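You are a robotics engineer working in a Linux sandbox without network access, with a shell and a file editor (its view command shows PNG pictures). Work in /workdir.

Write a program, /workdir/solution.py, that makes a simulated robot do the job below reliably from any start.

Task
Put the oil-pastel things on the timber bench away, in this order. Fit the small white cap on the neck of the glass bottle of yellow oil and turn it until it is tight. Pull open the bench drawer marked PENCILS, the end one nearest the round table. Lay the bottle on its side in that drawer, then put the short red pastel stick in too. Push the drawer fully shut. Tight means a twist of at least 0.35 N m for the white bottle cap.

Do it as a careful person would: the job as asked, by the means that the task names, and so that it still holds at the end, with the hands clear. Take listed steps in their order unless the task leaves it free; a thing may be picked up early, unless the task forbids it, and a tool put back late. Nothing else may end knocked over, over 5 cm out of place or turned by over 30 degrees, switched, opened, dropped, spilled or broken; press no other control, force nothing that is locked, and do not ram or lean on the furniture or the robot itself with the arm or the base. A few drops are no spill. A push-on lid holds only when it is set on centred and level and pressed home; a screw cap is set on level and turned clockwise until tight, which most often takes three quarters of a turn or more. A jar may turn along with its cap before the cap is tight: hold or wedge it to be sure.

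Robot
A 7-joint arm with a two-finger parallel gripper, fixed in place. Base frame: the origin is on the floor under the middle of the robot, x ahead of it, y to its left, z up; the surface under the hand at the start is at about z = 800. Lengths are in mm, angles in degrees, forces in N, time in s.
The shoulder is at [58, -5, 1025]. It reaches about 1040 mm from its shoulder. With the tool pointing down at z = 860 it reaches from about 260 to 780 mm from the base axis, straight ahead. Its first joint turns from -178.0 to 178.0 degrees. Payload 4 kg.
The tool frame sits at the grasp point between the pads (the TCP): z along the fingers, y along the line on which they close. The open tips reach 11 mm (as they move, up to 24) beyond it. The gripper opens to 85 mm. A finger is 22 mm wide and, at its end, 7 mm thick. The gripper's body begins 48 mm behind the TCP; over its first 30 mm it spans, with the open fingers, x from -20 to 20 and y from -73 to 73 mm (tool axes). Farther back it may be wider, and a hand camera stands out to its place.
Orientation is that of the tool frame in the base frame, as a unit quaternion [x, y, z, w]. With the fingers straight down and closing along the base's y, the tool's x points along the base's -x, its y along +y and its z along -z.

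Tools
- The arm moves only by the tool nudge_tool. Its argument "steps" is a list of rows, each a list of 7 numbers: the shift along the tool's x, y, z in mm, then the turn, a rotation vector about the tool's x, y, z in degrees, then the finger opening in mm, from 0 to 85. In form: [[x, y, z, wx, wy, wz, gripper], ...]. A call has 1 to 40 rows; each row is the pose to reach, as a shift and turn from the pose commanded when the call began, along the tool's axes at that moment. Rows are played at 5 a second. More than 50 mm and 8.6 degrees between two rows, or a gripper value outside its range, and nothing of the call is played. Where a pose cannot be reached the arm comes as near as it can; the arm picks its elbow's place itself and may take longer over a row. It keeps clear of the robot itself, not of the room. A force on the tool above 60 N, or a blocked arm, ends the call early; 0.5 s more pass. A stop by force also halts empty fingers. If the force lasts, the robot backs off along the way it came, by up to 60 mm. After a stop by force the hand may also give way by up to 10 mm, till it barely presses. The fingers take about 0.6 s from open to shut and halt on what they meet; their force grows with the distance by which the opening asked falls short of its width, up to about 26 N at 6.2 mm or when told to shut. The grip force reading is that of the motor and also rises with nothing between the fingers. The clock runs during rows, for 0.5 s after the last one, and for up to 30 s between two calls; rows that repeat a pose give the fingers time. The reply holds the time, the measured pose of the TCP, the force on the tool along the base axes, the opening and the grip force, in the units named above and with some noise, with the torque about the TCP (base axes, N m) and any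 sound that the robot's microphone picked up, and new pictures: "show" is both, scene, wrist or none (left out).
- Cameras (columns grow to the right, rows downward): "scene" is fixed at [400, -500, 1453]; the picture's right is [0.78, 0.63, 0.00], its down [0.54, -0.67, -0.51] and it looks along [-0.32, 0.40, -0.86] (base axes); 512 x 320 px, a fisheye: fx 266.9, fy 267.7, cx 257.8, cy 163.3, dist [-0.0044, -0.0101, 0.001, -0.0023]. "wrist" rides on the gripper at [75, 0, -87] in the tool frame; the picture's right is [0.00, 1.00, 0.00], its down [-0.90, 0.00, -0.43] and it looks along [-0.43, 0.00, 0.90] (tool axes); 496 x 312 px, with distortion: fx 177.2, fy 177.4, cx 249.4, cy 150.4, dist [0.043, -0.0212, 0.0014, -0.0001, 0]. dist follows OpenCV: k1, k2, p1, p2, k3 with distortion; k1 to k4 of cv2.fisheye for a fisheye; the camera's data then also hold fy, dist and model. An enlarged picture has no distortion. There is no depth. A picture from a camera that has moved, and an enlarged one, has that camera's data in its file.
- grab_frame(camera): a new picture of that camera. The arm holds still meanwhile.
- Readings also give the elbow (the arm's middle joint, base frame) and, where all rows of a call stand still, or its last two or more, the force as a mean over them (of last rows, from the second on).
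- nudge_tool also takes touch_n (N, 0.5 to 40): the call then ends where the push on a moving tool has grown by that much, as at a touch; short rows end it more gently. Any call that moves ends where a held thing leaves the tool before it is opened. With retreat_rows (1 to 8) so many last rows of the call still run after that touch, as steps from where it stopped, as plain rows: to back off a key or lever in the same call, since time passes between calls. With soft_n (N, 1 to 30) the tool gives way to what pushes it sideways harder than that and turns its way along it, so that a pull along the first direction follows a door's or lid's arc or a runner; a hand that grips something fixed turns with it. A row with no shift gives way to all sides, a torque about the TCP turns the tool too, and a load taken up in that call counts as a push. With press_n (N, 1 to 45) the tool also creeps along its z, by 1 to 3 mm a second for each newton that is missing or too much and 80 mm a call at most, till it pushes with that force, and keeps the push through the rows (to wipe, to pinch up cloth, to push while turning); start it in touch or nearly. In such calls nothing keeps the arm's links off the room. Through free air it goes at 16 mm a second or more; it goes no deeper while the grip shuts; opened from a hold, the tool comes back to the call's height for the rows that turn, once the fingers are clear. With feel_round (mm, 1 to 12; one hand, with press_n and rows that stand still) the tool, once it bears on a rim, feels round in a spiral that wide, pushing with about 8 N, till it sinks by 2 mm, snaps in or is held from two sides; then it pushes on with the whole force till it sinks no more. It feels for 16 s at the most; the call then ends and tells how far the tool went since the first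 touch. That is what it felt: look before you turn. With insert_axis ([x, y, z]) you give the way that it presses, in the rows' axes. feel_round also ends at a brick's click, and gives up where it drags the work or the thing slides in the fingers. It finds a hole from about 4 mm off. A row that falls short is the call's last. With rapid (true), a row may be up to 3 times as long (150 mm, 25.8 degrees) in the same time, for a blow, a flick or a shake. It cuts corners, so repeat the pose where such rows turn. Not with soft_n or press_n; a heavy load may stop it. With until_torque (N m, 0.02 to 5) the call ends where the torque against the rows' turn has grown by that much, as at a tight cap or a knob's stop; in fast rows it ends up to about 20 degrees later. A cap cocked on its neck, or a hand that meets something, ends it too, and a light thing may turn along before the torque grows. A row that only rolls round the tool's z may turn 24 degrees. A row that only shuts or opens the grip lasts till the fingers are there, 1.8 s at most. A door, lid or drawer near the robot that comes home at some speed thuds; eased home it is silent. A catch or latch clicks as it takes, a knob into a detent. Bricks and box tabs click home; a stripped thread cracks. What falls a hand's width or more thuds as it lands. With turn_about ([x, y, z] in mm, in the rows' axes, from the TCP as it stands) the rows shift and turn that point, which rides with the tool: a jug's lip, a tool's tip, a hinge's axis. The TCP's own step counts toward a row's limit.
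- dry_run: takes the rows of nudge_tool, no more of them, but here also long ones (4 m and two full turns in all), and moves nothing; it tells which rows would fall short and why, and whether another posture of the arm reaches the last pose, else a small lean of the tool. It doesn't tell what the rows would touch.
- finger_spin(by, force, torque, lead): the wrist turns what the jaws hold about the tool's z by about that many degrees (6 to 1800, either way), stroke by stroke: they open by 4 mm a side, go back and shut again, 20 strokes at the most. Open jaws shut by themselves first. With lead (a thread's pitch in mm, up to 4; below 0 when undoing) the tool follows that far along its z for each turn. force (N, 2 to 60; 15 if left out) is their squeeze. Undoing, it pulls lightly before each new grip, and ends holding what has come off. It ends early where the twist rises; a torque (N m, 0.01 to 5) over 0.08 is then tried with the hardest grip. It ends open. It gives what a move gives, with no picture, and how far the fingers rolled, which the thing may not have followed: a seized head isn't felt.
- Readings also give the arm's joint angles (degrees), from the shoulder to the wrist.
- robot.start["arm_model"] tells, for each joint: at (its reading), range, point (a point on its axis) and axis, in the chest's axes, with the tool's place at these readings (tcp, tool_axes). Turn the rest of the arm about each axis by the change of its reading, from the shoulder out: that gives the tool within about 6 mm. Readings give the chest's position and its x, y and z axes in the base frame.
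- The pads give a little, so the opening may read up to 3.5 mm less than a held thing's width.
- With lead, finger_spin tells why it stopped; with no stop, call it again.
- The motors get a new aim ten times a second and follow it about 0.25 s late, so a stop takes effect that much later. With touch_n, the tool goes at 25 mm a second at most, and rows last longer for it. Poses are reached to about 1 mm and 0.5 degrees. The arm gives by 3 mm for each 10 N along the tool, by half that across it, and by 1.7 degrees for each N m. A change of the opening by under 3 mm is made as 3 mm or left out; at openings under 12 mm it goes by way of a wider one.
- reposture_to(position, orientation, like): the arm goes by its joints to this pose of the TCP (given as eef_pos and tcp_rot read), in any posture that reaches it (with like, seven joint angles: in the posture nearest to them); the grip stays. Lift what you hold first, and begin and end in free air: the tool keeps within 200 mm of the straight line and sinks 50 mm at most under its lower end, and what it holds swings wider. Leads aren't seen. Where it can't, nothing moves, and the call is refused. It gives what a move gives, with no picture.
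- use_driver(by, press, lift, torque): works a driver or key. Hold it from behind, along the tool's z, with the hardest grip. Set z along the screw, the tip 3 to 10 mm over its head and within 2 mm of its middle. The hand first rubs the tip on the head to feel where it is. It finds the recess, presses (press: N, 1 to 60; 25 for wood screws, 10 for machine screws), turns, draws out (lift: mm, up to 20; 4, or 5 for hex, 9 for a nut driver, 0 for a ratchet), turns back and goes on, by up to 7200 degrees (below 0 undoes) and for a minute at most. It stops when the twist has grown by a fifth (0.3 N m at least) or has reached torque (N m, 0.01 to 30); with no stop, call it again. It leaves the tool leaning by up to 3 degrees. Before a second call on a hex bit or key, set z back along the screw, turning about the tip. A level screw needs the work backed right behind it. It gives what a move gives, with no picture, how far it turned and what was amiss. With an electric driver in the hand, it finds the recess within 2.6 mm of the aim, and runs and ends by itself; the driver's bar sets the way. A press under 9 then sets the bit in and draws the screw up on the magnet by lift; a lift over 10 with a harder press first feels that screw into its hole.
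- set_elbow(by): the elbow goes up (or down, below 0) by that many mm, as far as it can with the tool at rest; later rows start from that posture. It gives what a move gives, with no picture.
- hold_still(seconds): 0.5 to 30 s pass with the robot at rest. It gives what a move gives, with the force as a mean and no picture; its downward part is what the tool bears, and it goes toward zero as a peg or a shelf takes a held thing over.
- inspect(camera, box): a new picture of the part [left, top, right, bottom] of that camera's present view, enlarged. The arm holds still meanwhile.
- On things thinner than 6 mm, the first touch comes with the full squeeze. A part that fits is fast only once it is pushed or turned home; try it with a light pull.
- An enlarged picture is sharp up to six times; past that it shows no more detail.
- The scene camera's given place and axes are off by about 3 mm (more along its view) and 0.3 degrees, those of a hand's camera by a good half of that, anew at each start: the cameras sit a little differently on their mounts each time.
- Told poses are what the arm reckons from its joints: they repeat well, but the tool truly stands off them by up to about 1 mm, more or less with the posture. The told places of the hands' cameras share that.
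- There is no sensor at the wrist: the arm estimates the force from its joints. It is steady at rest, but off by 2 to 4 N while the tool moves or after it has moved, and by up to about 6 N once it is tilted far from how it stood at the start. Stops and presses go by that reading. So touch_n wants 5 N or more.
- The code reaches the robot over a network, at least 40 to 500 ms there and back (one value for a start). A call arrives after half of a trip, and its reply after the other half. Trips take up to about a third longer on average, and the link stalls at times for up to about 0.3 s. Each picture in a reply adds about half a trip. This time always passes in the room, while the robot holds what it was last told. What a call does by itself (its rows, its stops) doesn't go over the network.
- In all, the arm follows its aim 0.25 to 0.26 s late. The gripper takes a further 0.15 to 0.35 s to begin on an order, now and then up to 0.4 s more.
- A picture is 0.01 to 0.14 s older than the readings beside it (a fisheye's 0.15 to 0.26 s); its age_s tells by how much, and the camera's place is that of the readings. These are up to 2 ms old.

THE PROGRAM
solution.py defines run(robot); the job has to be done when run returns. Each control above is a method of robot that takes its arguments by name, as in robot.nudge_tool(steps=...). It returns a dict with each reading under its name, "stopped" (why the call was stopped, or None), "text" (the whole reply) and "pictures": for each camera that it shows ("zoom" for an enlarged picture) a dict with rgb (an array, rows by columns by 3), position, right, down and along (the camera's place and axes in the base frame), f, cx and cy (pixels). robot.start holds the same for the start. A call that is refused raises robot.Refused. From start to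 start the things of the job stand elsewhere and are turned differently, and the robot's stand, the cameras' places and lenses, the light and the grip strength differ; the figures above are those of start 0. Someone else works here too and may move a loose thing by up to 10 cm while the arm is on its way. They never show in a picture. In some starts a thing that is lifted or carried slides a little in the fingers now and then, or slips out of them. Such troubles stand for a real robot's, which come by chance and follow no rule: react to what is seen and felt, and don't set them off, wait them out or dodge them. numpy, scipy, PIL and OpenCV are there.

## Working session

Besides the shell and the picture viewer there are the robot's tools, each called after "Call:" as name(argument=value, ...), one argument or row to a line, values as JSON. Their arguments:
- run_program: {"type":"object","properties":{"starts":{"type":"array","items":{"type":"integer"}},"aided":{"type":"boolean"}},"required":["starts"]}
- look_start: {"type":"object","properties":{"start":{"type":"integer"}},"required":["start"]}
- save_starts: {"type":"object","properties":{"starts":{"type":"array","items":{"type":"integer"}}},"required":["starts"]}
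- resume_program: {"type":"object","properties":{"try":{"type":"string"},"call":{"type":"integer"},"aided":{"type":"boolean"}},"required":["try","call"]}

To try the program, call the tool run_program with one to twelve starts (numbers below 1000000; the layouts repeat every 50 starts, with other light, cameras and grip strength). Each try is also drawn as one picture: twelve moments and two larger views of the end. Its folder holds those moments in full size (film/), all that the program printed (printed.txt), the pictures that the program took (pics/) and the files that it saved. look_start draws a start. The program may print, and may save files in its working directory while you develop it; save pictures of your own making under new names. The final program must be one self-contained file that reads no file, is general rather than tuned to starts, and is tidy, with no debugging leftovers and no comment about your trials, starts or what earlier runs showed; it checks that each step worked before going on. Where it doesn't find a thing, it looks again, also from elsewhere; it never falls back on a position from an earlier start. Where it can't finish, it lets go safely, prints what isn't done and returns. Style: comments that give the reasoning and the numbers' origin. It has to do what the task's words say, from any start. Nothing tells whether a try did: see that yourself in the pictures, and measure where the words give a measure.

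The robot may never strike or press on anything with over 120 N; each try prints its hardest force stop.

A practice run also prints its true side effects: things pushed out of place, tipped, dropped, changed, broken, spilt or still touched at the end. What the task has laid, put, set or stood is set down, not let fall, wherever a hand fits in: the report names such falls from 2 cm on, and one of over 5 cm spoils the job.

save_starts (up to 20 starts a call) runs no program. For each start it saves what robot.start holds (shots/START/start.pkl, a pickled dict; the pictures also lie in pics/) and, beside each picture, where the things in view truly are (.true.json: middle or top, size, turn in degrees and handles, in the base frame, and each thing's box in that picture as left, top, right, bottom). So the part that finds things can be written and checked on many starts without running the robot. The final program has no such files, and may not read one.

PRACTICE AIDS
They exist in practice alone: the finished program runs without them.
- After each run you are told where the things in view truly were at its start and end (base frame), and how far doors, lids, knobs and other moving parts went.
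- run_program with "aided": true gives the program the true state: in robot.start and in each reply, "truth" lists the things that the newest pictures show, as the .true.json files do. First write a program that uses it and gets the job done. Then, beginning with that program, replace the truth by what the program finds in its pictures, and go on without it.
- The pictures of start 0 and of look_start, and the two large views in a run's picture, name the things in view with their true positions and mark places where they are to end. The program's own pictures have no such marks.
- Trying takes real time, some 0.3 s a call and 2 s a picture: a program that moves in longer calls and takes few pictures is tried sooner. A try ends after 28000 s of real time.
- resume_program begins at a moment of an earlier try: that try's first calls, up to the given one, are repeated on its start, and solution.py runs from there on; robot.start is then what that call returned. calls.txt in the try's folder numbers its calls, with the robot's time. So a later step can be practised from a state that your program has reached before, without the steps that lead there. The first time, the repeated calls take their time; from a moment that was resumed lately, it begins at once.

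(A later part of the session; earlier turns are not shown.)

```bash
cd /workdir; cat dev/parts/a_head.py dev/parts/b_plan.py
```

```text
"""Cap the oil bottle, then put it and the red pastel away in the PENCILS drawer.

Everything is found with the wrist camera, because the scene camera need not
show the bench at all.  Lengths are in mm, angles in degrees, forces in N.
Poses are 4 x 4 matrices in the base frame.
"""
import itertools
from collections import Counter, namedtuple

import cv2
import numpy as np
from scipy.spatial.transform import Rotation

# The furniture, measured in wrist pictures.  Bench frame: origin on the floor
# under the top's front corner at the round table's end (the left one for who
# faces the drawers), x into the bench, y to the left.
BENCH_Z = 800.0
BENCH_LENGTH, BENCH_DEPTH = 1700.0, 850.0
PLANK = 150.0                     # from the front edge on, the top has a dark seam every so often
CLUTTER_X, CLUTTER_Y = 325.0, -468.0      # canvases and paints fill the top behind and right of this
DRAWER_Y = -283.0                 # middle of the end drawer, the PENCILS one
HANDLE_X, HANDLE_Z, HANDLE_WIDTH = -25.0, 690.0, 10.0
FRONT_X, FRONT_THICKNESS, FRONT_HALF_WIDTH = 13.0, 20.0, 164.0
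DRAWER_HALF_WIDTH, DRAWER_FLOOR_Z, DRAWER_TOP_Z = 141.0, 638.0, 756.0

# The things, measured likewise; heights count from their foot.
CAP_RADIUS, CAP_HEIGHT = 17.0, 22.0
BOTTLE_RADIUS, BOTTLE_HEIGHT = 29.0, 143.0
CAPPED_HEIGHT = 147.0
BOTTLE_GRIP_HEIGHT = 62.0         # about its centre of mass, so it hangs level
PASTEL_LENGTH, PASTEL_WIDTH = 64.0, 12.0

UP = np.array([0.0, 0.0, 1.0])


class Stuck(Exception):
    """A step can't be finished."""


class Slipped(Exception):
    """What was carried has left the fingers, or turned in them."""


# ---------------------------------------------------------------- geometry

def unit(vector):
    return vector / np.linalg.norm(vector, axis=-1, keepdims=True)


def level(heading):
    """The horizontal unit vector with that heading."""
    angle = np.radians(heading)
    return np.array([np.cos(angle), np.sin(angle), 0.0])


def heading_of(vector):
    return np.degrees(np.arctan2(vector[1], vector[0]))


def wrapped(angle, period=360.0):
    return (angle + period / 2) % period - period / 2


def at_height(point, z):
    return np.array([point[0], point[1], z], float)


def apart(a, b):
    """Horizontal distance."""
    return np.hypot(a[0] - b[0], a[1] - b[1])


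def turn(axis, angle):
    return Rotation.from_euler(axis, angle, degrees=True).as_matrix()


def make_pose(position, rotation):
    pose = np.eye(4)
    pose[:3, :3], pose[:3, 3] = rotation, position
    return pose


def tool_pose(position, heading, pitch, roll=0.0):
    """The fingers point along heading, pitch below the horizontal.  Without
    roll they close horizontally and the camera rides on top."""
    z = level(heading) * np.cos(np.radians(pitch)) - UP * np.sin(np.radians(pitch))
    y = level(heading - 90)
    return make_pose(position, np.column_stack([np.cross(y, z), y, z]) @ turn("z", roll))


def heading_and_pitch(pose):
    """Of a tool pose without roll; the pitch in whole degrees."""
    heading = heading_of(pose[:3, 1]) + 90
    return heading, round(np.degrees(np.arctan2(-pose[2, 2], pose[:3, 2] @ level(heading))))


def placed(pose, position):
    return make_pose(position, pose[:3, :3])


def shifted(pose, offset):
    return placed(pose, pose[:3, 3] + offset)


def raised_to(pose, z):
    return placed(pose, at_height(pose[:3, 3], z))


def backed(pose, distance):
    return shifted(pose, -distance * pose[:3, 2])


def rolled(pose, angle):
    return make_pose(pose[:3, 3], pose[:3, :3] @ turn("z", angle))


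def to_base(frame, points):
    return np.asarray(points, float) @ frame[:3, :3].T + frame[:3, 3]


def to_local(frame, points):
    return (np.asarray(points, float) - frame[:3, 3]) @ frame[:3, :3]


# Obstacles are functions that give each point's distance from them.

def box(frame, low, high):
    middle, half = np.add(high, low) / 2, np.subtract(high, low) / 2

    def distance(points):
        beyond = np.abs(to_local(frame, points) - middle) - half
        return np.linalg.norm(np.maximum(beyond, 0), axis=-1) + np.minimum(beyond.max(axis=-1), 0)
    return distance


def rod(start, end, radius):
    start, span = np.asarray(start, float), np.subtract(end, start)

    def distance(points):
        part = np.clip((points - start) @ span / (span @ span), 0, 1)
        return np.linalg.norm(points - start - part[..., None] * span, axis=-1) - radius
    return distance


def distance_from(obstacles, points):
    return np.min([obstacle(points) for obstacle in obstacles], axis=0)


# ---------------------------------------------------------------- planning

# The robot's own stand, measured in pictures.  The arm doesn't avoid it by
# itself, and the plate is as high as the drawer.
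PLATE = box(np.eye(4), (-88, -132, 700), (162, 215, 740))
STAND = [PLATE,
         rod((0, 0, 0), (0, 0, 700), 75),                 # pedestal
         rod((-55, 165, 740), (-55, 165, 1500), 25),      # camera mast
         rod((-50, 165, 1545), (-10, 150, 1545), 65)]     # its head

WRIST_BEHIND_TCP = 309.5          # from robot.start["arm_model"]
WRIST_REACH = (255.0, 727.0)      # from the shoulder, with the elbow 4+ deg off its ends

# Spheres that cover the hand, but for the finger tips, which are meant to come
# close to things: x, y, z in the tool frame, radius, and y's share of the opening.
HAND = np.array([(0, 0, -250, 48, 0), (0, 0, -200, 46, 0), (0, 0, -155, 44, 0), (0, 0, -112, 42, 0),
                 (0, 0, -76, 30, 0), (80, 0, -98, 22, 0), (55, 0, -120, 20, 0)]      # .. camera, bracket
                + [(x, side * y, z, radius, side * share) for side in (-1, 1) for x, y, z, radius, share in
                   ((56, 28, -160, 26, 0), (0, 41, -72, 22, 0.125), (0, 18, -40, 17, 0.425), (0, 4, -10, 12, 0.5))])

# A chain of poses joined by straight moves, and the fingers' widest opening on it.
Plan = namedtuple("Plan", "poses opening cost note", defaults=(0.0, None))


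def chains_of(plans):
    """The plans' poses as one array; each chain rests at its end until all are equally long."""
    length = max(2, *(len(plan.poses) for plan in plans))
    return np.array([plan.poses + plan.poses[-1:] * (length - len(plan.poses)) for plan in plans])


class Planner:
    """The arm's kinematics, and the choice of a way and a posture for a move."""

    def __init__(self, start):
        model = start["arm_model"]
        chest = make_pose(start["chest position"], np.array(start["chest axes"]).T)
        self.zero = np.array(model["at"])
        self.low, self.high = np.array(model["range"], float).T
        self.points = to_base(chest, model["point"])
        self.axes = unit(np.array(model["axis"]) @ chest[:3, :3].T)
        self.tool = chest @ make_pose(model["tcp"], np.array(model["tool_axes"]).T)
        self.shoulder = at_height(self.points[0], self.points[1][2])
        self.column = rod(at_height(self.shoulder, 740), self.shoulder, 65)

    def forward(self, joints):
        """Tool poses, and the joints' points and axes, for many postures at once."""
        angles = np.radians(joints - self.zero)[..., None, None]
        moved = np.tile(np.eye(4), (len(joints), 1, 1))
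        points, axes = np.empty((2, len(joints), 7, 3))
        for j, (point, axis) in enumerate(zip(self.points, self.axes)):
            rotation = moved[:, :3, :3]
            points[:, j], axes[:, j] = rotation @ point + moved[:, :3, 3], rotation @ axis
            skew = np.cross(np.eye(3), axis)
            rotation = rotation @ (np.eye(3) + np.sin(angles[:, j]) * skew
                                   + (1 - np.cos(angles[:, j])) * (skew @ skew))
            moved[:, :3, :3], moved[:, :3, 3] = rotation, points[:, j] - rotation @ point
        return moved @ self.tool, points, axes

    def solve(self, targets, joints, rounds):
        """Least-motion inverse kinematics, which is how the arm itself follows
        rows.  Gives the joints and the error left (1 degree counts as 5 mm)."""
        lever = 300.0
        for left in range(rounds, -1, -1):
            poses, points, axes = self.forward(joints)
            twist = Rotation.from_matrix(targets[:, :3, :3] @ poses[:, :3, :3].transpose(0, 2, 1))
            error = np.hstack([targets[:, :3, 3] - poses[:, :3, 3], lever * twist.as_rotvec()])
            if left == 0 or np.abs(error).max() < 0.3:
                return joints, np.linalg.norm(error, axis=1)
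            rates = np.concatenate([np.cross(axes, poses[:, None, :3, 3] - points), lever * axes], axis=2)
            damped = rates.transpose(0, 2, 1) @ rates + 100 * np.eye(6)
            step = np.degrees(rates @ np.linalg.solve(damped, error[..., None]))[..., 0]
            joints = joints + step * np.minimum(1, 25 / (np.abs(step).max(axis=1, keepdims=True) + 1e-9))

    def hand_clearance(self, poses, obstacles, opening):
        local = HAND[:, :3] + np.multiply.outer(opening, np.outer(HAND[:, 4], (0, 1, 0)))
        centres = local @ np.swapaxes(poses[..., :3, :3], -1, -2) + poses[..., None, :3, 3]
        return (distance_from(obstacles + STAND + [self.column], centres) - HAND[:, 3]).min(axis=-1)

    def clearance(self, joints, obstacles, opening):
        """The least gap that the arm leaves.  Its links, some 45 mm in radius,
        count as thicker because their place is only predicted."""
        poses, points, _ = self.forward(joints)
        shoulder, elbow, wrist = points[:, 1, None], points[:, 3, None], points[:, 5, None]
        upper = shoulder + np.linspace(0.3, 1, 8)[:, None] * (elbow - shoulder)
        fore = elbow + np.linspace(0.2, 1, 5)[:, None] * (wrist - elbow)
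        links = distance_from(obstacles + STAND, np.concatenate([upper, fore], axis=1)).min(axis=1)
        links = np.minimum(links, self.column(fore).min(axis=1))
        return np.minimum(links - 72, self.hand_clearance(poses, obstacles, opening))

    def joint_room(self, joints):
        return np.minimum(joints - self.low, self.high - joints).min(axis=-1)

    def within_reach(self, poses):
        wrists = poses[..., :3, 3] - WRIST_BEHIND_TCP * poses[..., :3, 2]
        reach = np.linalg.norm(wrists - self.shoulder, axis=-1)
        return (reach > WRIST_REACH[0]) & (reach < WRIST_REACH[1])

    def sift(self, plans, obstacles):
        """The plans, cheapest first, that pass a quick test of their single poses, the arm's links aside."""
        if not plans:
            return []
        poses, openings = chains_of(plans), np.array([[plan.opening] for plan in plans])
        fit = self.within_reach(poses) & (self.hand_clearance(poses, obstacles, openings) > 4)
        return sorted(itertools.compress(plans, fit.all(axis=1)), key=lambda plan: plan.cost)

    def postures(self, targets):
        """Postures for each pose: seven places of the elbow, the wrist bent either way."""
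        swings = np.tile([0.0, -15, 15, -32, 32, -50, 50], len(targets))
        owner = np.repeat(np.arange(len(targets)), 7)
        wrists = targets[owner, :3, 3] - WRIST_BEHIND_TCP * targets[owner, :3, 2] - self.shoulder
        seeds = np.tile([0.0, 45, 0, 80, 0, 60, 0], (len(owner), 1))
        seeds[:, 0], seeds[:, 2] = heading_of(wrists.T) + swings, 2 * swings
        joints, error = self.solve(targets[owner], seeds, 40)
        flipped = joints * [1, 1, 1, 1, 1, -1, 1] + [0, 0, 0, 0, 180, 0, 180]
        joints = wrapped(np.vstack([joints, flipped]))
        good = (np.tile(error, 2) < 1) & (self.joint_room(joints) > 3)
        return joints[good], np.tile(owner, 2)[good]

    def choose(self, plans, obstacles, now):
        """The best of some plans and the posture to begin it in, or None.

        Each plan is played through from each posture, and is rated by the least
        room that it leaves to obstacles and to the joints' ends.
        """
        plans = self.sift(plans, obstacles)
        for first in range(0, min(len(plans), 800), 100):
            batch = plans[first:first + 100]
            chains = chains_of(batch)
            openings, costs = np.array([(plan.opening, plan.cost) for plan in batch]).T
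            starts, owner = self.postures(chains[:, 0])
            room = self.play(chains[owner], starts, obstacles, openings[owner])
            if (room > 0).any():
                effort = 0.02 * np.abs(starts - now).max(axis=1) + 0.04 * np.abs(starts[:, 2])
                best = np.argmax(np.where(room > 0, room - effort - costs[owner], -np.inf))
                return batch[owner[best]], starts[best]
        return None

    def play(self, chains, joints, obstacles, openings):
        """The least room along each chain, up to 25; 0 where it can't be followed."""
        room, joints = np.full(len(chains), 25.0), joints.copy()
        for leg in range(chains.shape[1] - 1):
            begin, end = chains[:, leg], chains[:, leg + 1]
            shift = end[:, :3, 3] - begin[:, :3, 3]
            twist = Rotation.from_matrix(end[:, :3, :3] @ begin[:, :3, :3].transpose(0, 2, 1)).as_rotvec()
            steps = 1 + int(max(np.linalg.norm(shift, axis=1).max(initial=0) / 35,
                                np.degrees(np.linalg.norm(twist, axis=1).max(initial=0)) / 12))
            for part in np.linspace(0, 1, steps + 1)[1:]:
                live = np.flatnonzero(room > 0)
                if not len(live):
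                    return room
                targets = begin[live]
                targets[:, :3, 3] += part * shift[live]
                targets[:, :3, :3] = Rotation.from_rotvec(part * twist[live]).as_matrix() @ targets[:, :3, :3]
                reached, error = self.solve(targets, joints[live], 4)
                here = np.minimum(self.clearance(reached, obstacles, openings[live]) - 3,
                                  2 * (self.joint_room(reached) - 5))
                # A leap of the joints means a singular posture on the way.
                smooth = (error < 2) & (np.abs(reached - joints[live]).max(axis=1) < 35)
                room[live], joints[live] = np.where(smooth, np.minimum(room[live], here), 0), reached
        return room

    def route(self, now, goal, obstacles, opening):
        """Postures to pass from now to goal: straight if that is clear, else by one more."""
        need = min(15, self.clearance(np.array([now, goal]), obstacles, opening).min() - 3)

        def clear(a, b):
            steps = np.linspace(a, b, 2 + int(np.abs(b - a).max() / 4))
            return self.clearance(steps, obstacles, opening).min() >= need
        if clear(now, goal):
            return [goal]
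        random = np.random.default_rng(0)
        spread = random.normal(size=(600, 7)) * random.uniform(5, 50, size=(600, 1))
        vias = np.clip((now + goal) / 2 + spread, self.low + 8, self.high - 8)
        vias = vias[self.clearance(vias, obstacles, opening) > need + 10]
        for via in sorted(vias, key=lambda q: np.linalg.norm(q - now) + np.linalg.norm(q - goal)):
            if clear(now, via) and clear(via, goal):
                return [via, goal]
        raise Stuck("the arm has no clear way")


# ---------------------------------------------------------------- moving

class Hand:
    """The robot's calls, in terms of base-frame poses."""

    def __init__(self, robot):
        self.robot = robot
        self.planner = Planner(robot.start)
        self.reading = robot.start
        self.opening = 85.0
        self.trail = []               # while something is carried: the poses since it was taken

    @property
    def pose(self):
        return make_pose(self.reading["eef_pos"], Rotation.from_quat(self.reading["tcp_rot"]).as_matrix())

    @property
    def position(self):
        return np.array(self.reading["eef_pos"])

    @property
    def joints(self):
        return np.array(self.reading["joint angles"])

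    @property
    def width(self):
        return self.reading["grip_width"]

    def play(self, rows, **options):
        """Play rows of shift and turn; tells whether they ran to their end."""
        steps = [[*map(float, row), float(self.opening)] for row in rows]
        width = self.width
        self.reading = self.robot.nudge_tool(steps=steps, **options)
        if self.trail and (self.width < width - 5 or "left the tool" in str(self.reading["stopped"])):
            raise Slipped()
        return not self.reading["stopped"]

    def row_to(self, target):
        relative = np.linalg.inv(self.pose) @ target
        return np.r_[relative[:3, 3], Rotation.from_matrix(relative[:3, :3]).as_rotvec(degrees=True)]

    def move(self, target, speed=200.0, spin=40.0, **options):
        """Go straight to a pose, easing in and out; speeds are the peaks, per second."""
        whole = self.row_to(target)
        # Rows come 5 a second; a cosine ramp peaks at pi / 2 times its mean speed.
        count = 1 + int(5 * np.pi / 2 * max(np.linalg.norm(whole[:3]) / speed, np.linalg.norm(whole[3:]) / spin))
        if count > 40:
            half_turn = Rotation.from_rotvec(whole[3:] / 2, degrees=True).as_matrix()
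            halfway = self.pose @ make_pose(whole[:3] / 2, half_turn)
            return self.move(halfway, speed, spin, **options) and self.move(target, speed, spin, **options)
        return self.play(np.outer((1 - np.cos(np.pi * np.arange(1, count + 1) / count)) / 2, whole), **options)

    def go(self, *targets, within=4.0, **options):
        """Moves through free air, which have to arrive.  A move ends some 1 mm off,
        differently each time, and more after a push; then it is made again."""
        for target in targets:
            for _ in range(4):
                # An arm that sags under a new load may pass for blocked, so it goes on once more, by touch.
                if not self.move(target, **options) and not self.move(target, 60, touch_n=15):
                    raise Slipped() if self.trail else Stuck("the arm was stopped on its way")
                miss = np.linalg.norm(self.position - target[:3, 3])
                if miss < within:
                    break
            if miss > 12:
                raise Stuck("the arm didn't get where it was sent")
            if self.trail:
                self.trail.append(target)

    def settle(self, target):
        self.go(target, within=0.9)

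    def press(self, force, rows=6):
        self.play(np.zeros((rows, 6)), press_n=force)

    def turn_step(self, angle, shift=(0, 0, 0), rows=5, **options):
        """Roll a little with the fingers pointing down, and shift early on the way.
        Gives the horizontal force on the hand, x and y, and the torque against the roll."""
        parts = np.arange(1, rows + 1) / rows
        self.play(np.hstack([np.outer(np.minimum(1, 2 * parts), shift @ self.pose[:3, :3]),
                             np.outer(parts, (0, 0, angle))]), **options)
        return np.r_[self.reading["force"][:2], self.reading["moment"][2]]

    def twist(self, angle, speed, **options):
        """Roll about the fingers, clockwise as seen from behind them."""
        count = int(np.ceil(5 * abs(angle) / speed))
        return self.play(np.outer(np.arange(1, count + 1) / count, [0, 0, 0, 0, 0, angle]), **options)

    def feel(self, target, force=6.0, speed=20.0):
        """Creep toward a pose; tells whether something was touched on the way."""
        whole = self.row_to(target)
        count = min(40, 1 + int(5 * np.linalg.norm(whole[:3]) / speed))
        return not self.play(np.outer(np.arange(1, count + 1) / count, whole), touch_n=force)

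    def grip(self, opening):
        """Open or shut the fingers and wait for them; gives their width."""
        self.opening, self.trail = opening, []
        self.play(np.zeros((3, 6)))
        return self.width

    def travel(self, goal, obstacles):
        """Go by the joints to a posture."""
        for posture in self.planner.route(self.joints, goal, obstacles, self.opening):
            self.reposture(posture)

    def reposture(self, goal, splits=4):
        """The robot picks another, unchecked way when the tool would stray far
        from the straight line or sink, so such moves are made in halves."""
        if np.abs(goal - self.joints).max() < 1:
            return
        poses = self.planner.forward(np.linspace(self.joints, goal, 15))[0]
        path = poses[:, :3, 3]
        strays = np.linalg.norm(path - np.linspace(path[0], path[-1], 15), axis=1).max() > 140
        sinks = path[:, 2].min() < min(path[0, 2], path[-1, 2]) - 35
        if not (strays or sinks) or not splits:
            try:
                self.reading = self.robot.reposture_to(
                    position=path[-1].tolist(), like=goal.tolist(),
                    orientation=Rotation.from_matrix(poses[-1, :3, :3]).as_quat().tolist())
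            except self.robot.Refused:
                if not splits:
                    raise Stuck("the arm found no way to its next posture")
            else:
                if self.reading["stopped"]:
                    raise Stuck("the arm was stopped on its way")
                return
        self.reposture((self.joints + goal) / 2, splits - 1)
        self.reposture(goal, splits - 1)
```

```bash
cd /workdir; cat dev/parts/c0_thing.py dev/parts/c1_eyes.py
```

```text
# ---------------------------------------------------------------- seeing

CAMERA_IN_TOOL = np.array([75.0, 0.0, -87.0])


class Thing(namedtuple("Thing", "name middle heading lying capped inverted", defaults=(0.0, False, False, False))):
    """A loose thing; the heading of one that lies is that from its foot to its top."""

    @property
    def radius(self):
        return {"cap": CAP_RADIUS, "bottle": BOTTLE_RADIUS, "pastel": PASTEL_WIDTH / 2}[self.name]

    @property
    def length(self):
        bottle = CAPPED_HEIGHT if self.capped else BOTTLE_HEIGHT
        return {"cap": CAP_HEIGHT, "bottle": bottle, "pastel": PASTEL_LENGTH}[self.name]

    @property
    def floor(self):
        """The height of what it rests on."""
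        return self.middle[2] - (self.radius if self.lying else self.length / 2)

    @property
    def on_top(self):
        """On the bench, not in the drawer."""
        return self.middle[2] > BENCH_Z

    @property
    def fallen(self):
        """On the bench, but not on its foot."""
        return self.on_top and self.name != "pastel" and (self.lying or self.inverted)

    @property
    def footprint(self):
        return max(self.length / 2, self.radius) if self.lying else self.radius

    def ends(self):
        """The ends of a rod of the thing's radius that about covers it."""
        half = max(self.length / 2 - self.radius / 2, 1) * (level(self.heading) if self.lying else UP)
        return self.middle - half, self.middle + half

    def resting_on(self, floor):
        return self._replace(middle=self.middle + (floor - self.floor) * UP)

    def shift_by(self, shifts):
        """Its middles and headings after rows of x, y and a third number: how far
        it rises if it stands, and how far its end swings if it lies."""
        return (self.middle + shifts * (1, 1, not self.lying),
                self.heading + np.degrees(shifts[..., 2] / self.footprint) * self.lying)

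    def shifted(self, shift):
        middle, heading = self.shift_by(shift)
        return self._replace(middle=middle, heading=heading)

    def turn_to(self, other):
        if not self.lying:
            return 0.0
        return wrapped(other.heading - self.heading, 360 if self.name == "bottle" else 180)

    def change_to(self, other):
        """How far it has moved at the most, to lie as the other does."""
        if (other.lying, other.inverted) != (self.lying, self.inverted):
            return np.inf
        return np.linalg.norm(other.middle - self.middle) + np.radians(abs(self.turn_to(other))) * self.footprint

    def carry_along(self, pose, other):
        """A pose that is to the other as the given one is to this."""
        rotation = turn("z", self.turn_to(other))
        return make_pose(other.middle + rotation @ (pose[:3, 3] - self.middle), rotation @ pose[:3, :3])


class View:
    """A picture with its camera, taken with the hand at a pose and the fingers at a width."""

    def __init__(self, picture, pose, width):
        self.position = np.array(picture["position"], float)
        self.axes = np.column_stack([picture["right"], picture["down"], picture["along"]])
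        self.focal = np.array([picture["f"], picture.get("fy", picture["f"])])
        self.centre = np.array([picture["cx"], picture["cy"]])
        self.distortion = np.array(picture.get("dist", np.zeros(5)), float)
        self.size = np.array(picture["rgb"].shape[1::-1])
        # Differences of logarithms don't depend on the exposure or the colour cast.
        red, green, blue = np.log(np.moveaxis(picture["rgb"], 2, 0).astype(np.float32) + 12)
        self.bright = green
        self.white = blue + 2 * (blue - red)        # white over wood over oil
        self.plain = blue - red                     # steel over wood, in sun or shade
        self.pale = green + 6 * np.minimum(green - red, -0.03)      # the bench top over darker or redder ground
        self.red = red - 1.5 * green + 0.5 * blue   # the pastel over wood and oil
        # What the gripper hides: the hulls of its fingers and its body, in the tool frame.
        half, tip = width / 2, 26 - width / 7
        finger = np.array([(12, half - 2, tip), (12, half + 10, tip), (-12, half - 2, tip - 20), (14, 75, -55),
                           (14, 42 + 0.7 * half, -27), (20, 0.7 * half - 4, -60), (20, 0.7 * half, -80), (20, 75, -80)])
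        self.hidden = np.zeros(green.shape, np.uint8)
        for part in (finger, finger * (1, -1, 1), list(itertools.product([20], (-45, 45), (-52, -80)))):
            cv2.fillConvexPoly(self.hidden, cv2.convexHull(self.project(to_base(pose, part)).astype(np.int32)), 1)

    def project(self, points):
        """Column and row of points; far outside the picture for those that are behind."""
        local = (points - self.position) @ self.axes
        flat = local[..., :2] / np.maximum(local[..., 2:], 1e-3)
        x, y = flat[..., :1], flat[..., 1:]
        k1, k2, p1, p2, k3 = self.distortion
        # The polynomial holds within the picture only, and would fold far points back into it.
        square = np.minimum(x * x + y * y, 3)
        bend = 1 + square * (k1 + square * (k2 + square * k3)) + 2 * np.clip(p1 * y + p2 * x, -0.01, 0.01)
        return np.clip((flat * bend + square * (p2, p1)) * self.focal + self.centre, -9999, 9999)

    def pixel_size(self, point):
        """In mm, at a point."""
        return np.linalg.norm(point - self.position) / self.focal[0]

    def sample(self, image, points):
        """An image's values at rows of points; NaN outside of it and behind the gripper."""
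        return cv2.remap(np.where(self.hidden, np.float32("nan"), image), self.project(points).astype(np.float32),
                         None, cv2.INTER_LINEAR, borderValue=np.nan)

    def likeness(self, points):
        """An image of how like each pixel is to most of those points; blank if they don't show.
        The spreads are about twice those that grain and dappled shade give to the bench top."""
        unlike = 1.0
        for image, spread in (self.bright, 0.45), (blurred(self.plain, 1), 0.2), (blurred(self.red, 1), 0.1):
            values = self.sample(image, np.array([points]))
            if np.isfinite(values).sum() < 20:
                return np.zeros_like(image)
            unlike += ((image - np.nanmedian(values)) / spread) ** 2
        return 1.5 / unlike

    def edge_score(self, image, points, tangents, weights, reach):
        """How well each row of points lies on edges of the image, from -1 to 1.

        Seen along its tangent, an edge is to be higher on the left.  It is
        sampled reach mm to either side; no one point counts for too much.
        """
        image = blurred(image, np.clip(0.5 * reach / self.pixel_size(points.mean(axis=(0, 1))), 0.5, 12))
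        across = reach * unit(np.cross(tangents, points - self.position))
        step = np.nan_to_num(self.sample(image, points + across) - self.sample(image, points - across))
        return step / (np.abs(step) + 0.25) @ weights / weights.sum()


def blurred(image, pixels):
    return cv2.GaussianBlur(image, (0, 0), pixels)


def climb(score, start, reach, finest):
    """Refine three numbers, all in mm, on ever finer grids; gives them and their score."""
    steps = np.array(list(itertools.product(range(-2, 3), repeat=3)))
    while True:
        for _ in range(4):
            tries = start + 0.5 * reach * steps
            scores = score(tries, reach)
            start = tries[np.argmax(scores)]
            if np.abs(steps[np.argmax(scores)]).max() < 2:
                break
        if reach <= finest:
            return start, scores.max()
        reach /= 2


def polyline(corners, spacing):
    """Points and tangents along straight edges."""
    points = [np.linspace(a, b, int(np.linalg.norm(b - a) / spacing) + 2)[1:-1]
              for a, b in zip(np.array(corners[:-1], float), corners[1:])]
    return np.vstack(points), np.vstack([np.tile(unit(row[-1] - row[0]), (len(row), 1)) for row in points])


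# ---- the bench

def square(cell, half):
    """A grid of points round the origin, as high as the bench top; x grows with the column, y with the row."""
    offsets = cell * np.arange(-half, half + 1)
    return np.dstack([*np.meshgrid(offsets, offsets), np.full((len(offsets),) * 2, BENCH_Z)])


def blend(layers):
    """Their mean, where any has a value, and else 0."""
    return (np.nansum(layers, axis=0) / np.maximum(np.isfinite(layers).sum(axis=0), 1)).astype(np.float32)


def across_planks(views):
    """The heading, one way or the other, along which thin dark lines follow each other a plank apart."""
    cell, half = 3.0, 450
    dark = blend([view.sample(np.tanh((blurred(view.bright, 2) - view.bright) / 0.05), square(cell, half))
                  for view in views])

    def comb(heading):
        lines = cv2.warpAffine(dark, cv2.getRotationMatrix2D((half, half), heading, 1), dark.shape).sum(axis=0)[1:]
        thin = (lines - np.maximum(np.roll(lines, 2), np.roll(lines, -2))).clip(0)
        folded = thin.reshape(-1, round(PLANK / cell)).sum(axis=0)
        return np.max(2 * folded + np.roll(folded, 1) + np.roll(folded, -1))
    return max(np.arange(0, 180, 0.5), key=comb)


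def bench_cues(view, plane):
    """For a grid of 5 mm along the bench's axes: where it looks like the top, like its end, and like a seam."""
    grain = np.abs(blurred(view.bright, 1.2) - blurred(view.bright, 3))
    # In sun and shade this is about 9.5 for the top, and 7 to 8 for darker or speckled ground.
    smooth = view.sample(blurred(view.bright, 3) - np.log(blurred(grain, 3) + 0.003), plane)
    pale = view.sample(blurred(view.pale, 1), plane)
    bright = view.sample(view.bright, plane)
    bright = (np.roll(bright, 1, 0) + bright + np.roll(bright, -1, 0)) / 3
    groove = np.minimum(np.roll(bright, 1, 1), np.roll(bright, -1, 1)) - bright
    return np.tanh([smooth - 8.4, (np.roll(pale, 2, 0) - np.roll(pale, -2, 0)) / 0.4, groove.clip(0) / 0.05])


def rough_bench(views):
    """A first bench frame.  Sun and shade can fake any one cue, so it is laid where all three agree best."""
    arm = 180
    x, y, _ = np.moveaxis(square(5.0, arm), 2, 0)
    # Left out are the canvases, the chairs, and the drawers' fronts that may show under the edge.
    bare = (x > 0) & (y < 0) & (x < np.where(y > CLUTTER_Y, 650, CLUTTER_X))
    ground = ((x < -40) | (y > 20) & (x < 300)) * np.exp(-np.maximum(-x, y).clip(0) / 300)
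    templates = [bare - ground - 0.5 * ((y > 0) & (y < 100) & (x > 300)), (y == 0) & (x > 0), bare & (x % PLANK == 0)]
    grid = square(5.0, 420)
    corners = grid[arm:-arm, arm:-arm]
    beside_robot = np.maximum(corners[..., 0], -corners[..., 1]) > 150
    found = []
    for heading in across_planks(views) + np.array([0, 180]):
        axes = turn("z", heading)
        top, end, seams = blend([bench_cues(view, grid @ axes.T) for view in views])
        seams = cv2.blur(2 * (seams - cv2.blur(seams, (15, 1))), (3, 1))
        scores = sum(cv2.matchTemplate(cue, np.float32(template / template[template > 0].sum()), cv2.TM_CCORR)
                     for cue, template in zip((top, end, seams), templates))
        _, score, _, (column, row) = cv2.minMaxLoc(scores, beside_robot.astype(np.uint8))
        found.append((score, make_pose(at_height(axes @ corners[row, column], 0), axes)))
    return max(found, key=lambda pair: pair[0])[1]


def seam_score(view, bench):
    """How well the first two seams show where a bench frame has them, give or take 8 mm.
    True ones score 0.3 to 0.8, and the wood's grain about 0."""
    lines = [polyline([(x, -20, BENCH_Z), (x, -460, BENCH_Z)], 4)[0] for x in np.arange(-12, 13, 2.0)]
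    scores = []
    for x in PLANK, 2 * PLANK:
        bright = view.sample(view.bright, to_base(bench, np.add(lines, (x, 0, 0))))
        groove = np.minimum(bright[:-4], bright[4:]) - bright[2:-2]
        scores.append(blend(groove.T / (np.abs(groove.T) + 0.05)).max())
    return np.mean(scores)


def fit_bench(view, bench):
    """Refine a bench frame on the top's two edges; gives it, and the worst score of those and the seams.
    The ground beyond the edges may be brighter or darker, and has shadows with straight edges too."""
    edges = [polyline([(700, 0, BENCH_Z), (0, 0, BENCH_Z)], 10), polyline([(0, 0, BENCH_Z), (0, -900, BENCH_Z)], 10)]
    image = view.likeness(to_base(bench, disc(np.array([230, -260, BENCH_Z]), 170, 15)))

    def frames(tries):
        return np.array([bench @ make_pose((x, y, 0), turn("z", np.degrees(swing / 400))) for x, y, swing in tries])

    def scores(tries, reach):
        moves = frames(tries).transpose(0, 2, 1)
        for points, tangents in edges:
            shown = np.isfinite(view.sample(view.bright, to_base(bench, [points]))[0]) + 1e-6
            yield min(1, shown.sum() / 20) * view.edge_score(image, points @ moves[:, :3, :3] + moves[:, 3:, :3],
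                                                             tangents @ moves[:, :3, :3], shown, reach)
    best, _ = climb(lambda tries, reach: sum(scores(tries, reach)), np.zeros(3), 24, 3)
    fitted = frames([best])[0]
    return fitted, min(min(scores([best], 6))[0], 1.5 * seam_score(view, fitted))


# ---- the things

# Outlines of round things, as seen from any side.  A row holds a point, its tangent
# and a weight.  Points and tangents count along four ways: toward the camera across
# the axis, to the picture's right, along the axis from the foot, and the picture's up.

def rim(height, radius, begin, end, weight, count=12):
    """Part of a circle round the axis; 0 degrees is nearest to the camera.
    With rising angles the whiter side is above the near half, and within the far one."""
    angle, way = np.radians(np.linspace(begin, end, count)), np.sign(end - begin)
    cos, sin, one = np.cos(angle), np.sin(angle), np.ones(count)
    return np.column_stack([radius * cos, radius * sin, height * one, 0 * one,
                            -way * sin, way * cos, 0 * one, 0 * one, weight / count * one])


def flanks(begin, end, radius, weight, count=4):
    """Both sides of a cylinder; with rising heights it is whiter than what is behind it."""
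    return np.array([(0, side * radius, height, 0, 0, 0, side * np.sign(end - begin), 0, weight / count / 2)
                     for side in (-1, 1) for height in np.linspace(begin, end, count)])


def dome(height, radius, weight, count=5):
    """Both sides of a dark half ball, short of its top."""
    return np.array([(0, side * radius * np.cos(angle), height, radius * np.sin(angle),
                      0, np.sin(angle), 0, -side * np.cos(angle), weight / count / 2)
                     for side in (-1, 1) for angle in np.radians(np.linspace(0, 35, count))])


def stick_ends(length, weight):
    """The upper and lower edges at both ends of a square stick."""
    return np.array([(near, across, height, 0, 0, way, 0, 0, weight / 8)
                     for height, way in ((0, 1), (length, -1)) for near in (-5, 5) for across in (-3, 3)])


# Heights and radii as fitted to wrist pictures.  The glass neck hardly shows; the white ring under it does.
RING = np.vstack([rim(119.0, 15.1, -90, 90, 2), rim(125.2, 12.5, 80, -80, 1.5)])
LABEL = np.vstack([rim(76.2, BOTTLE_RADIUS, 75, -75, 2), rim(19.3, BOTTLE_RADIUS, -75, 75, 1)])
BODY = np.vstack([LABEL, flanks(90, 80, BOTTLE_RADIUS, 1, 2), dome(90, BOTTLE_RADIUS, 1)])
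CAPPED_TOP = np.vstack([rim(119.0, 15.1, -70, 70, 1.5), rim(146.1, 17.3, 100, 260, 1), flanks(128, 143, 17.3, 1.5)])
CAP = np.vstack([rim(21.3, 17.3, 90, 270, 4.5), flanks(5, 16, 17.3, 1, 2),
                 rim(21.3, 17.3, -80, 80, 2), rim(0, 17.3, -80, 80, 2.5)])
# Of a cap on its side, the end that faces the camera counts as its top.
LYING_CAP = np.vstack([rim(21.3, 17.3, 90, 270, 4), flanks(4, 18, 17.3, 3, 3), rim(0, 17.3, -80, 80, 3)])
CAP_HOLLOW = rim(21.5, 13.9, 180, -165, 1, 24)
HELD_CAP = np.vstack([rim(21.3, 17.15, 110, 250, 1, 20), rim(0, 17.15, -80, 80, 1, 20)])
PASTEL = np.vstack([flanks(4, PASTEL_LENGTH - 4, 6.8, 2, 8), stick_ends(PASTEL_LENGTH, 1)])
HANDLE_BAR = flanks(-40, 40, 4.1, 1, 10)
# The PENCILS label, from the bar's middle along the bench's axes.
HANDLE_LABEL = polyline([(37.5, 40, 29), (37.5, -40, 29), (37.5, -40, 49.3), (37.5, 40, 49.3), (37.5, 40, 29)], 5)

# In an enlarged picture a thing in full view scores about 0.7, and other things 0.2 to 0.4.  The bottle
# scores less where the gap in its label faces the camera, the cap where the sun bleaches the wood.
ENOUGH, SURE = {"bottle": 0.38, "cap": 0.44, "pastel": 0.48}, 0.6


def lay_out(view, outline, feet, axes):
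    """An outline's points, tangents and weights, for things with these feet and axes."""
    axes = np.broadcast_to(axes, feet.shape)
    back = unit(view.position - feet - outline[:, 2].mean() * axes)
    right = unit(np.cross(axes, back) + 1e-9)
    ways = np.stack([np.cross(right, axes), right, axes, np.cross(back, right)], axis=1)
    return feet[:, None] + outline[:, :4] @ ways, outline[:, 4:8] @ ways, outline[:, 8]


def rate(view, thing, shifts, reach, outline=None):
    """How well a picture shows the thing after each of those shifts."""
    if outline is None:
        bottle = np.vstack([BODY, CAPPED_TOP if thing.capped else RING])
        outline = {"cap": LYING_CAP if thing.lying else CAP, "pastel": PASTEL, "bottle": bottle}[thing.name]
    middles, headings = thing.shift_by(shifts)
    angles = np.radians(headings)
    axes = np.column_stack([np.cos(angles), np.sin(angles), 0 * angles]) if thing.lying else UP
    image = view.red if thing.name == "pastel" else view.white
    return view.edge_score(image, *lay_out(view, outline, middles - thing.length / 2 * axes, axes), reach)


def fit(view, thing):
    """The thing as it best fits a picture near its given place, and the score."""
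    def score(shifts, reach):
        # Its height is known, but for the few mm that the camera may be off.
        return rate(view, thing, shifts, reach) - 0.003 * (shifts[:, 2] * (not thing.lying)) ** 2
    finest = max(2.0 if thing.lying and thing.name != "cap" else 0.5, 1.2 * view.pixel_size(thing.middle))
    best, quality = climb(score, np.zeros(3), 4.0, finest)
    return thing.shifted(best), quality


def scan(view, thing, places, count):
    """The likeliest few of many places for a thing, well apart, as fits with their scores."""
    angles = np.arange(0, 180 if thing.name == "pastel" else 360, 15 if thing.lying else 360)
    shifts = np.vstack([np.column_stack([(places - thing.middle)[:, :2], np.full(len(places), swing)])
                        for swing in np.radians(angles) * thing.footprint])
    scores = np.concatenate([rate(view, thing, part, 4.0) for part in np.array_split(shifts, 1 + len(shifts) // 4000)])
    found = []
    for _ in range(count):
        best = shifts[np.argmax(scores)]
        found.append(fit(view, thing.shifted(best)))
        scores[np.linalg.norm((shifts - best)[:, :2], axis=1) < 25] = -1
    return found


def disc(centre, radius, spacing=4.0):
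    """A horizontal grid of points."""
    offsets = spacing * np.arange(-(radius // spacing), radius // spacing + 1)
    return centre + np.array([(x, y, 0) for x in offsets for y in offsets if np.hypot(x, y) <= radius])


class Eyes:
    """Takes wrist pictures and finds things in them."""

    def __init__(self, hand):
        self.hand = hand
        # The camera rides on the hand, so one picture tells where a point will lie in any other.
        self.first_pose = hand.pose
        self.first_view = View(hand.reading["pictures"]["wrist"], hand.pose, hand.width)

    def view(self):
        picture = self.hand.robot.grab_frame(camera="wrist")["pictures"]["wrist"]
        return View(picture, self.hand.pose, self.hand.width)

    def zoom(self, point, span, width=None):
        """An enlarged picture that shows span mm round a point.  It has an exposure of
        its own, and so also shows what the sun bleaches in the whole picture."""
        first = self.first_view
        point = to_base(self.first_pose, to_local(self.hand.pose, point))
        pixels = first.project(point + span / 2 * np.vstack([first.axes.T[:2], -first.axes.T[:2]]))
        extent = first.size * np.clip((np.ptp(pixels, axis=0) / first.size).max(), 0.17, 1)
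        corner = np.clip(pixels.mean(axis=0) - extent / 2, 0, first.size - extent)
        reply = self.hand.robot.inspect(camera="wrist", box=[int(edge) for edge in (*corner, *(corner + extent))])
        return View(reply["pictures"]["zoom"], self.hand.pose, width or self.hand.width)

    def close_look(self, thing):
        """The best fit within 30 mm of a thing's supposed place, and its score."""
        view = self.zoom(thing.middle, thing.length + 75)

        def best(state):
            state = state.resting_on(BENCH_Z if state.on_top else DRAWER_FLOOR_Z)
            seen, score = max(scan(view, state, disc(state.middle, 30), 2), key=lambda found: found[1])
            # An outline that is free to turn fits anything about 0.1 better than the upright one does.
            return seen, score - 0.1 * state.fallen
        if thing.name != "cap":
            return best(thing)
        cap, score = best(Thing("cap", thing.middle))
        if score < SURE:
            cap, score = max((cap, score), best(Thing("cap", thing.middle, lying=True)), key=lambda found: found[1])
        # Upside down, the edge of its dark hollow scores 0.7; its plain top, under 0.2.
        hollow = lay_out(view, CAP_HOLLOW, at_height(cap.middle, cap.floor)[None], UP)
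        return cap._replace(inverted=not cap.lying and view.edge_score(view.bright, *hollow, 1.5)[0] > 0.35), score

    def find(self, view, guesses, best=None, best_score=0):
        """Look in a picture for a thing, given as pairs of how and where it may lie.  Its likeliest
        places are then checked in enlarged pictures.  Gives it, or else the best that was known."""
        likely = [found for thing, places in guesses for found in scan(view, thing, places, 3)]
        for thing, score in sorted(likely, key=lambda found: -found[1])[:3]:
            if score > 0.6 * ENOUGH[thing.name] and best_score < SURE:
                thing, score = self.close_look(thing)
                if score > max(best_score, ENOUGH[thing.name]):
                    best, best_score = thing, score
        return best

    def find_again(self, thing):
        """A thing where it was, or as far off as someone may have moved it; else None."""
        seen, score = self.close_look(thing)
        # A poorer fit will do where it is at the very place.
        if score > SURE or score > 0.85 * ENOUGH[thing.name] and thing.change_to(seen) < 10:
            return seen
        best = seen if score > ENOUGH[thing.name] else None
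        return self.find(self.view(), [(thing, disc(thing.middle, 130))], best, score)

    def sag(self, bottle, gripped):
        """How far the capped bottle, which stood as given when it was gripped from that pose,
        has since slid toward its foot.  The picture is read as if the hand were still there."""
        view, back = self.view(), gripped @ np.linalg.inv(self.hand.pose)
        view.position, view.axes = to_base(back, view.position), back[:3, :3] @ view.axes
        shifts = np.vstack([disc(-drop * UP, 4.5, 1.5) for drop in range(-4, 45, 2)])
        return -shifts[np.argmax(rate(view, bottle, shifts, 1.5, CAPPED_TOP)), 2]

    def cap_and_neck(self, cap, bottle):
        """The held cap's middle and the mouth of the bottle under it, each None if it
        doesn't show.  Both come from one picture, so that the camera's errors cancel."""
        view = self.zoom(cap.middle - 15 * UP, 75, width=85.0)

        def place(thing, outline, image, lowest, enough):
            def score(shifts, reach):
                feet = at_height(thing.middle, thing.floor) + shifts
                return view.edge_score(image, *lay_out(view, outline, feet, UP), reach)
            shifts = np.vstack([disc(height * UP, 10, 1.5) for height in range(lowest, 4, 3)])
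            best, quality = climb(score, shifts[np.argmax(score(shifts, 1.5))], 1.0, 0.25)
            return thing.middle + best if quality > enough else None
        neck = place(bottle, RING, view.white, -6, 0.55)
        # In the hand's shade the cap may be darker than the bench, so only its hue counts.  It may have slid down.
        return place(cap, HELD_CAP, 3 * view.plain, -15, 0.25), None if neck is None else neck + BOTTLE_HEIGHT / 2 * UP

    def find_handle(self, bench, expected):
        """The middle of the bar that has the label over it, anywhere along the drawer's way, or None."""
        axes = bench[:3, :3].T
        for span in (170, 1000):
            view = self.zoom(expected + 15 * UP, span)

            def score(shifts, reach):
                middles = expected + shifts @ axes
                points, tangents = (rows @ axes for rows in HANDLE_LABEL)
                bar = view.edge_score(view.plain, *lay_out(view, HANDLE_BAR, middles, axes[1]), reach)
                label = view.edge_score(view.white, middles[:, None] + points, tangents, np.ones(len(points)), reach)
                # Its height and side are known to a few mm; and elsewhere than expected it has to fit better.
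                return (bar + label) / 2 - shifts ** 2 @ (0, 0.0002, 0.001) - 0.12 * (np.abs(shifts[:, 0]) > 15)
            shifts = np.array(list(itertools.product(range(-300, 301, 4), range(-8, 9, 4), (-3, 0, 3))), float)
            start = shifts[np.argmax(score(shifts, 3.0))]
            best, quality = climb(score, start, 2.0, max(1.0, view.pixel_size(expected)))
            if quality > 0.32:        # it mostly scores 0.5 to 0.7
                return expected + best @ axes
        return None
```

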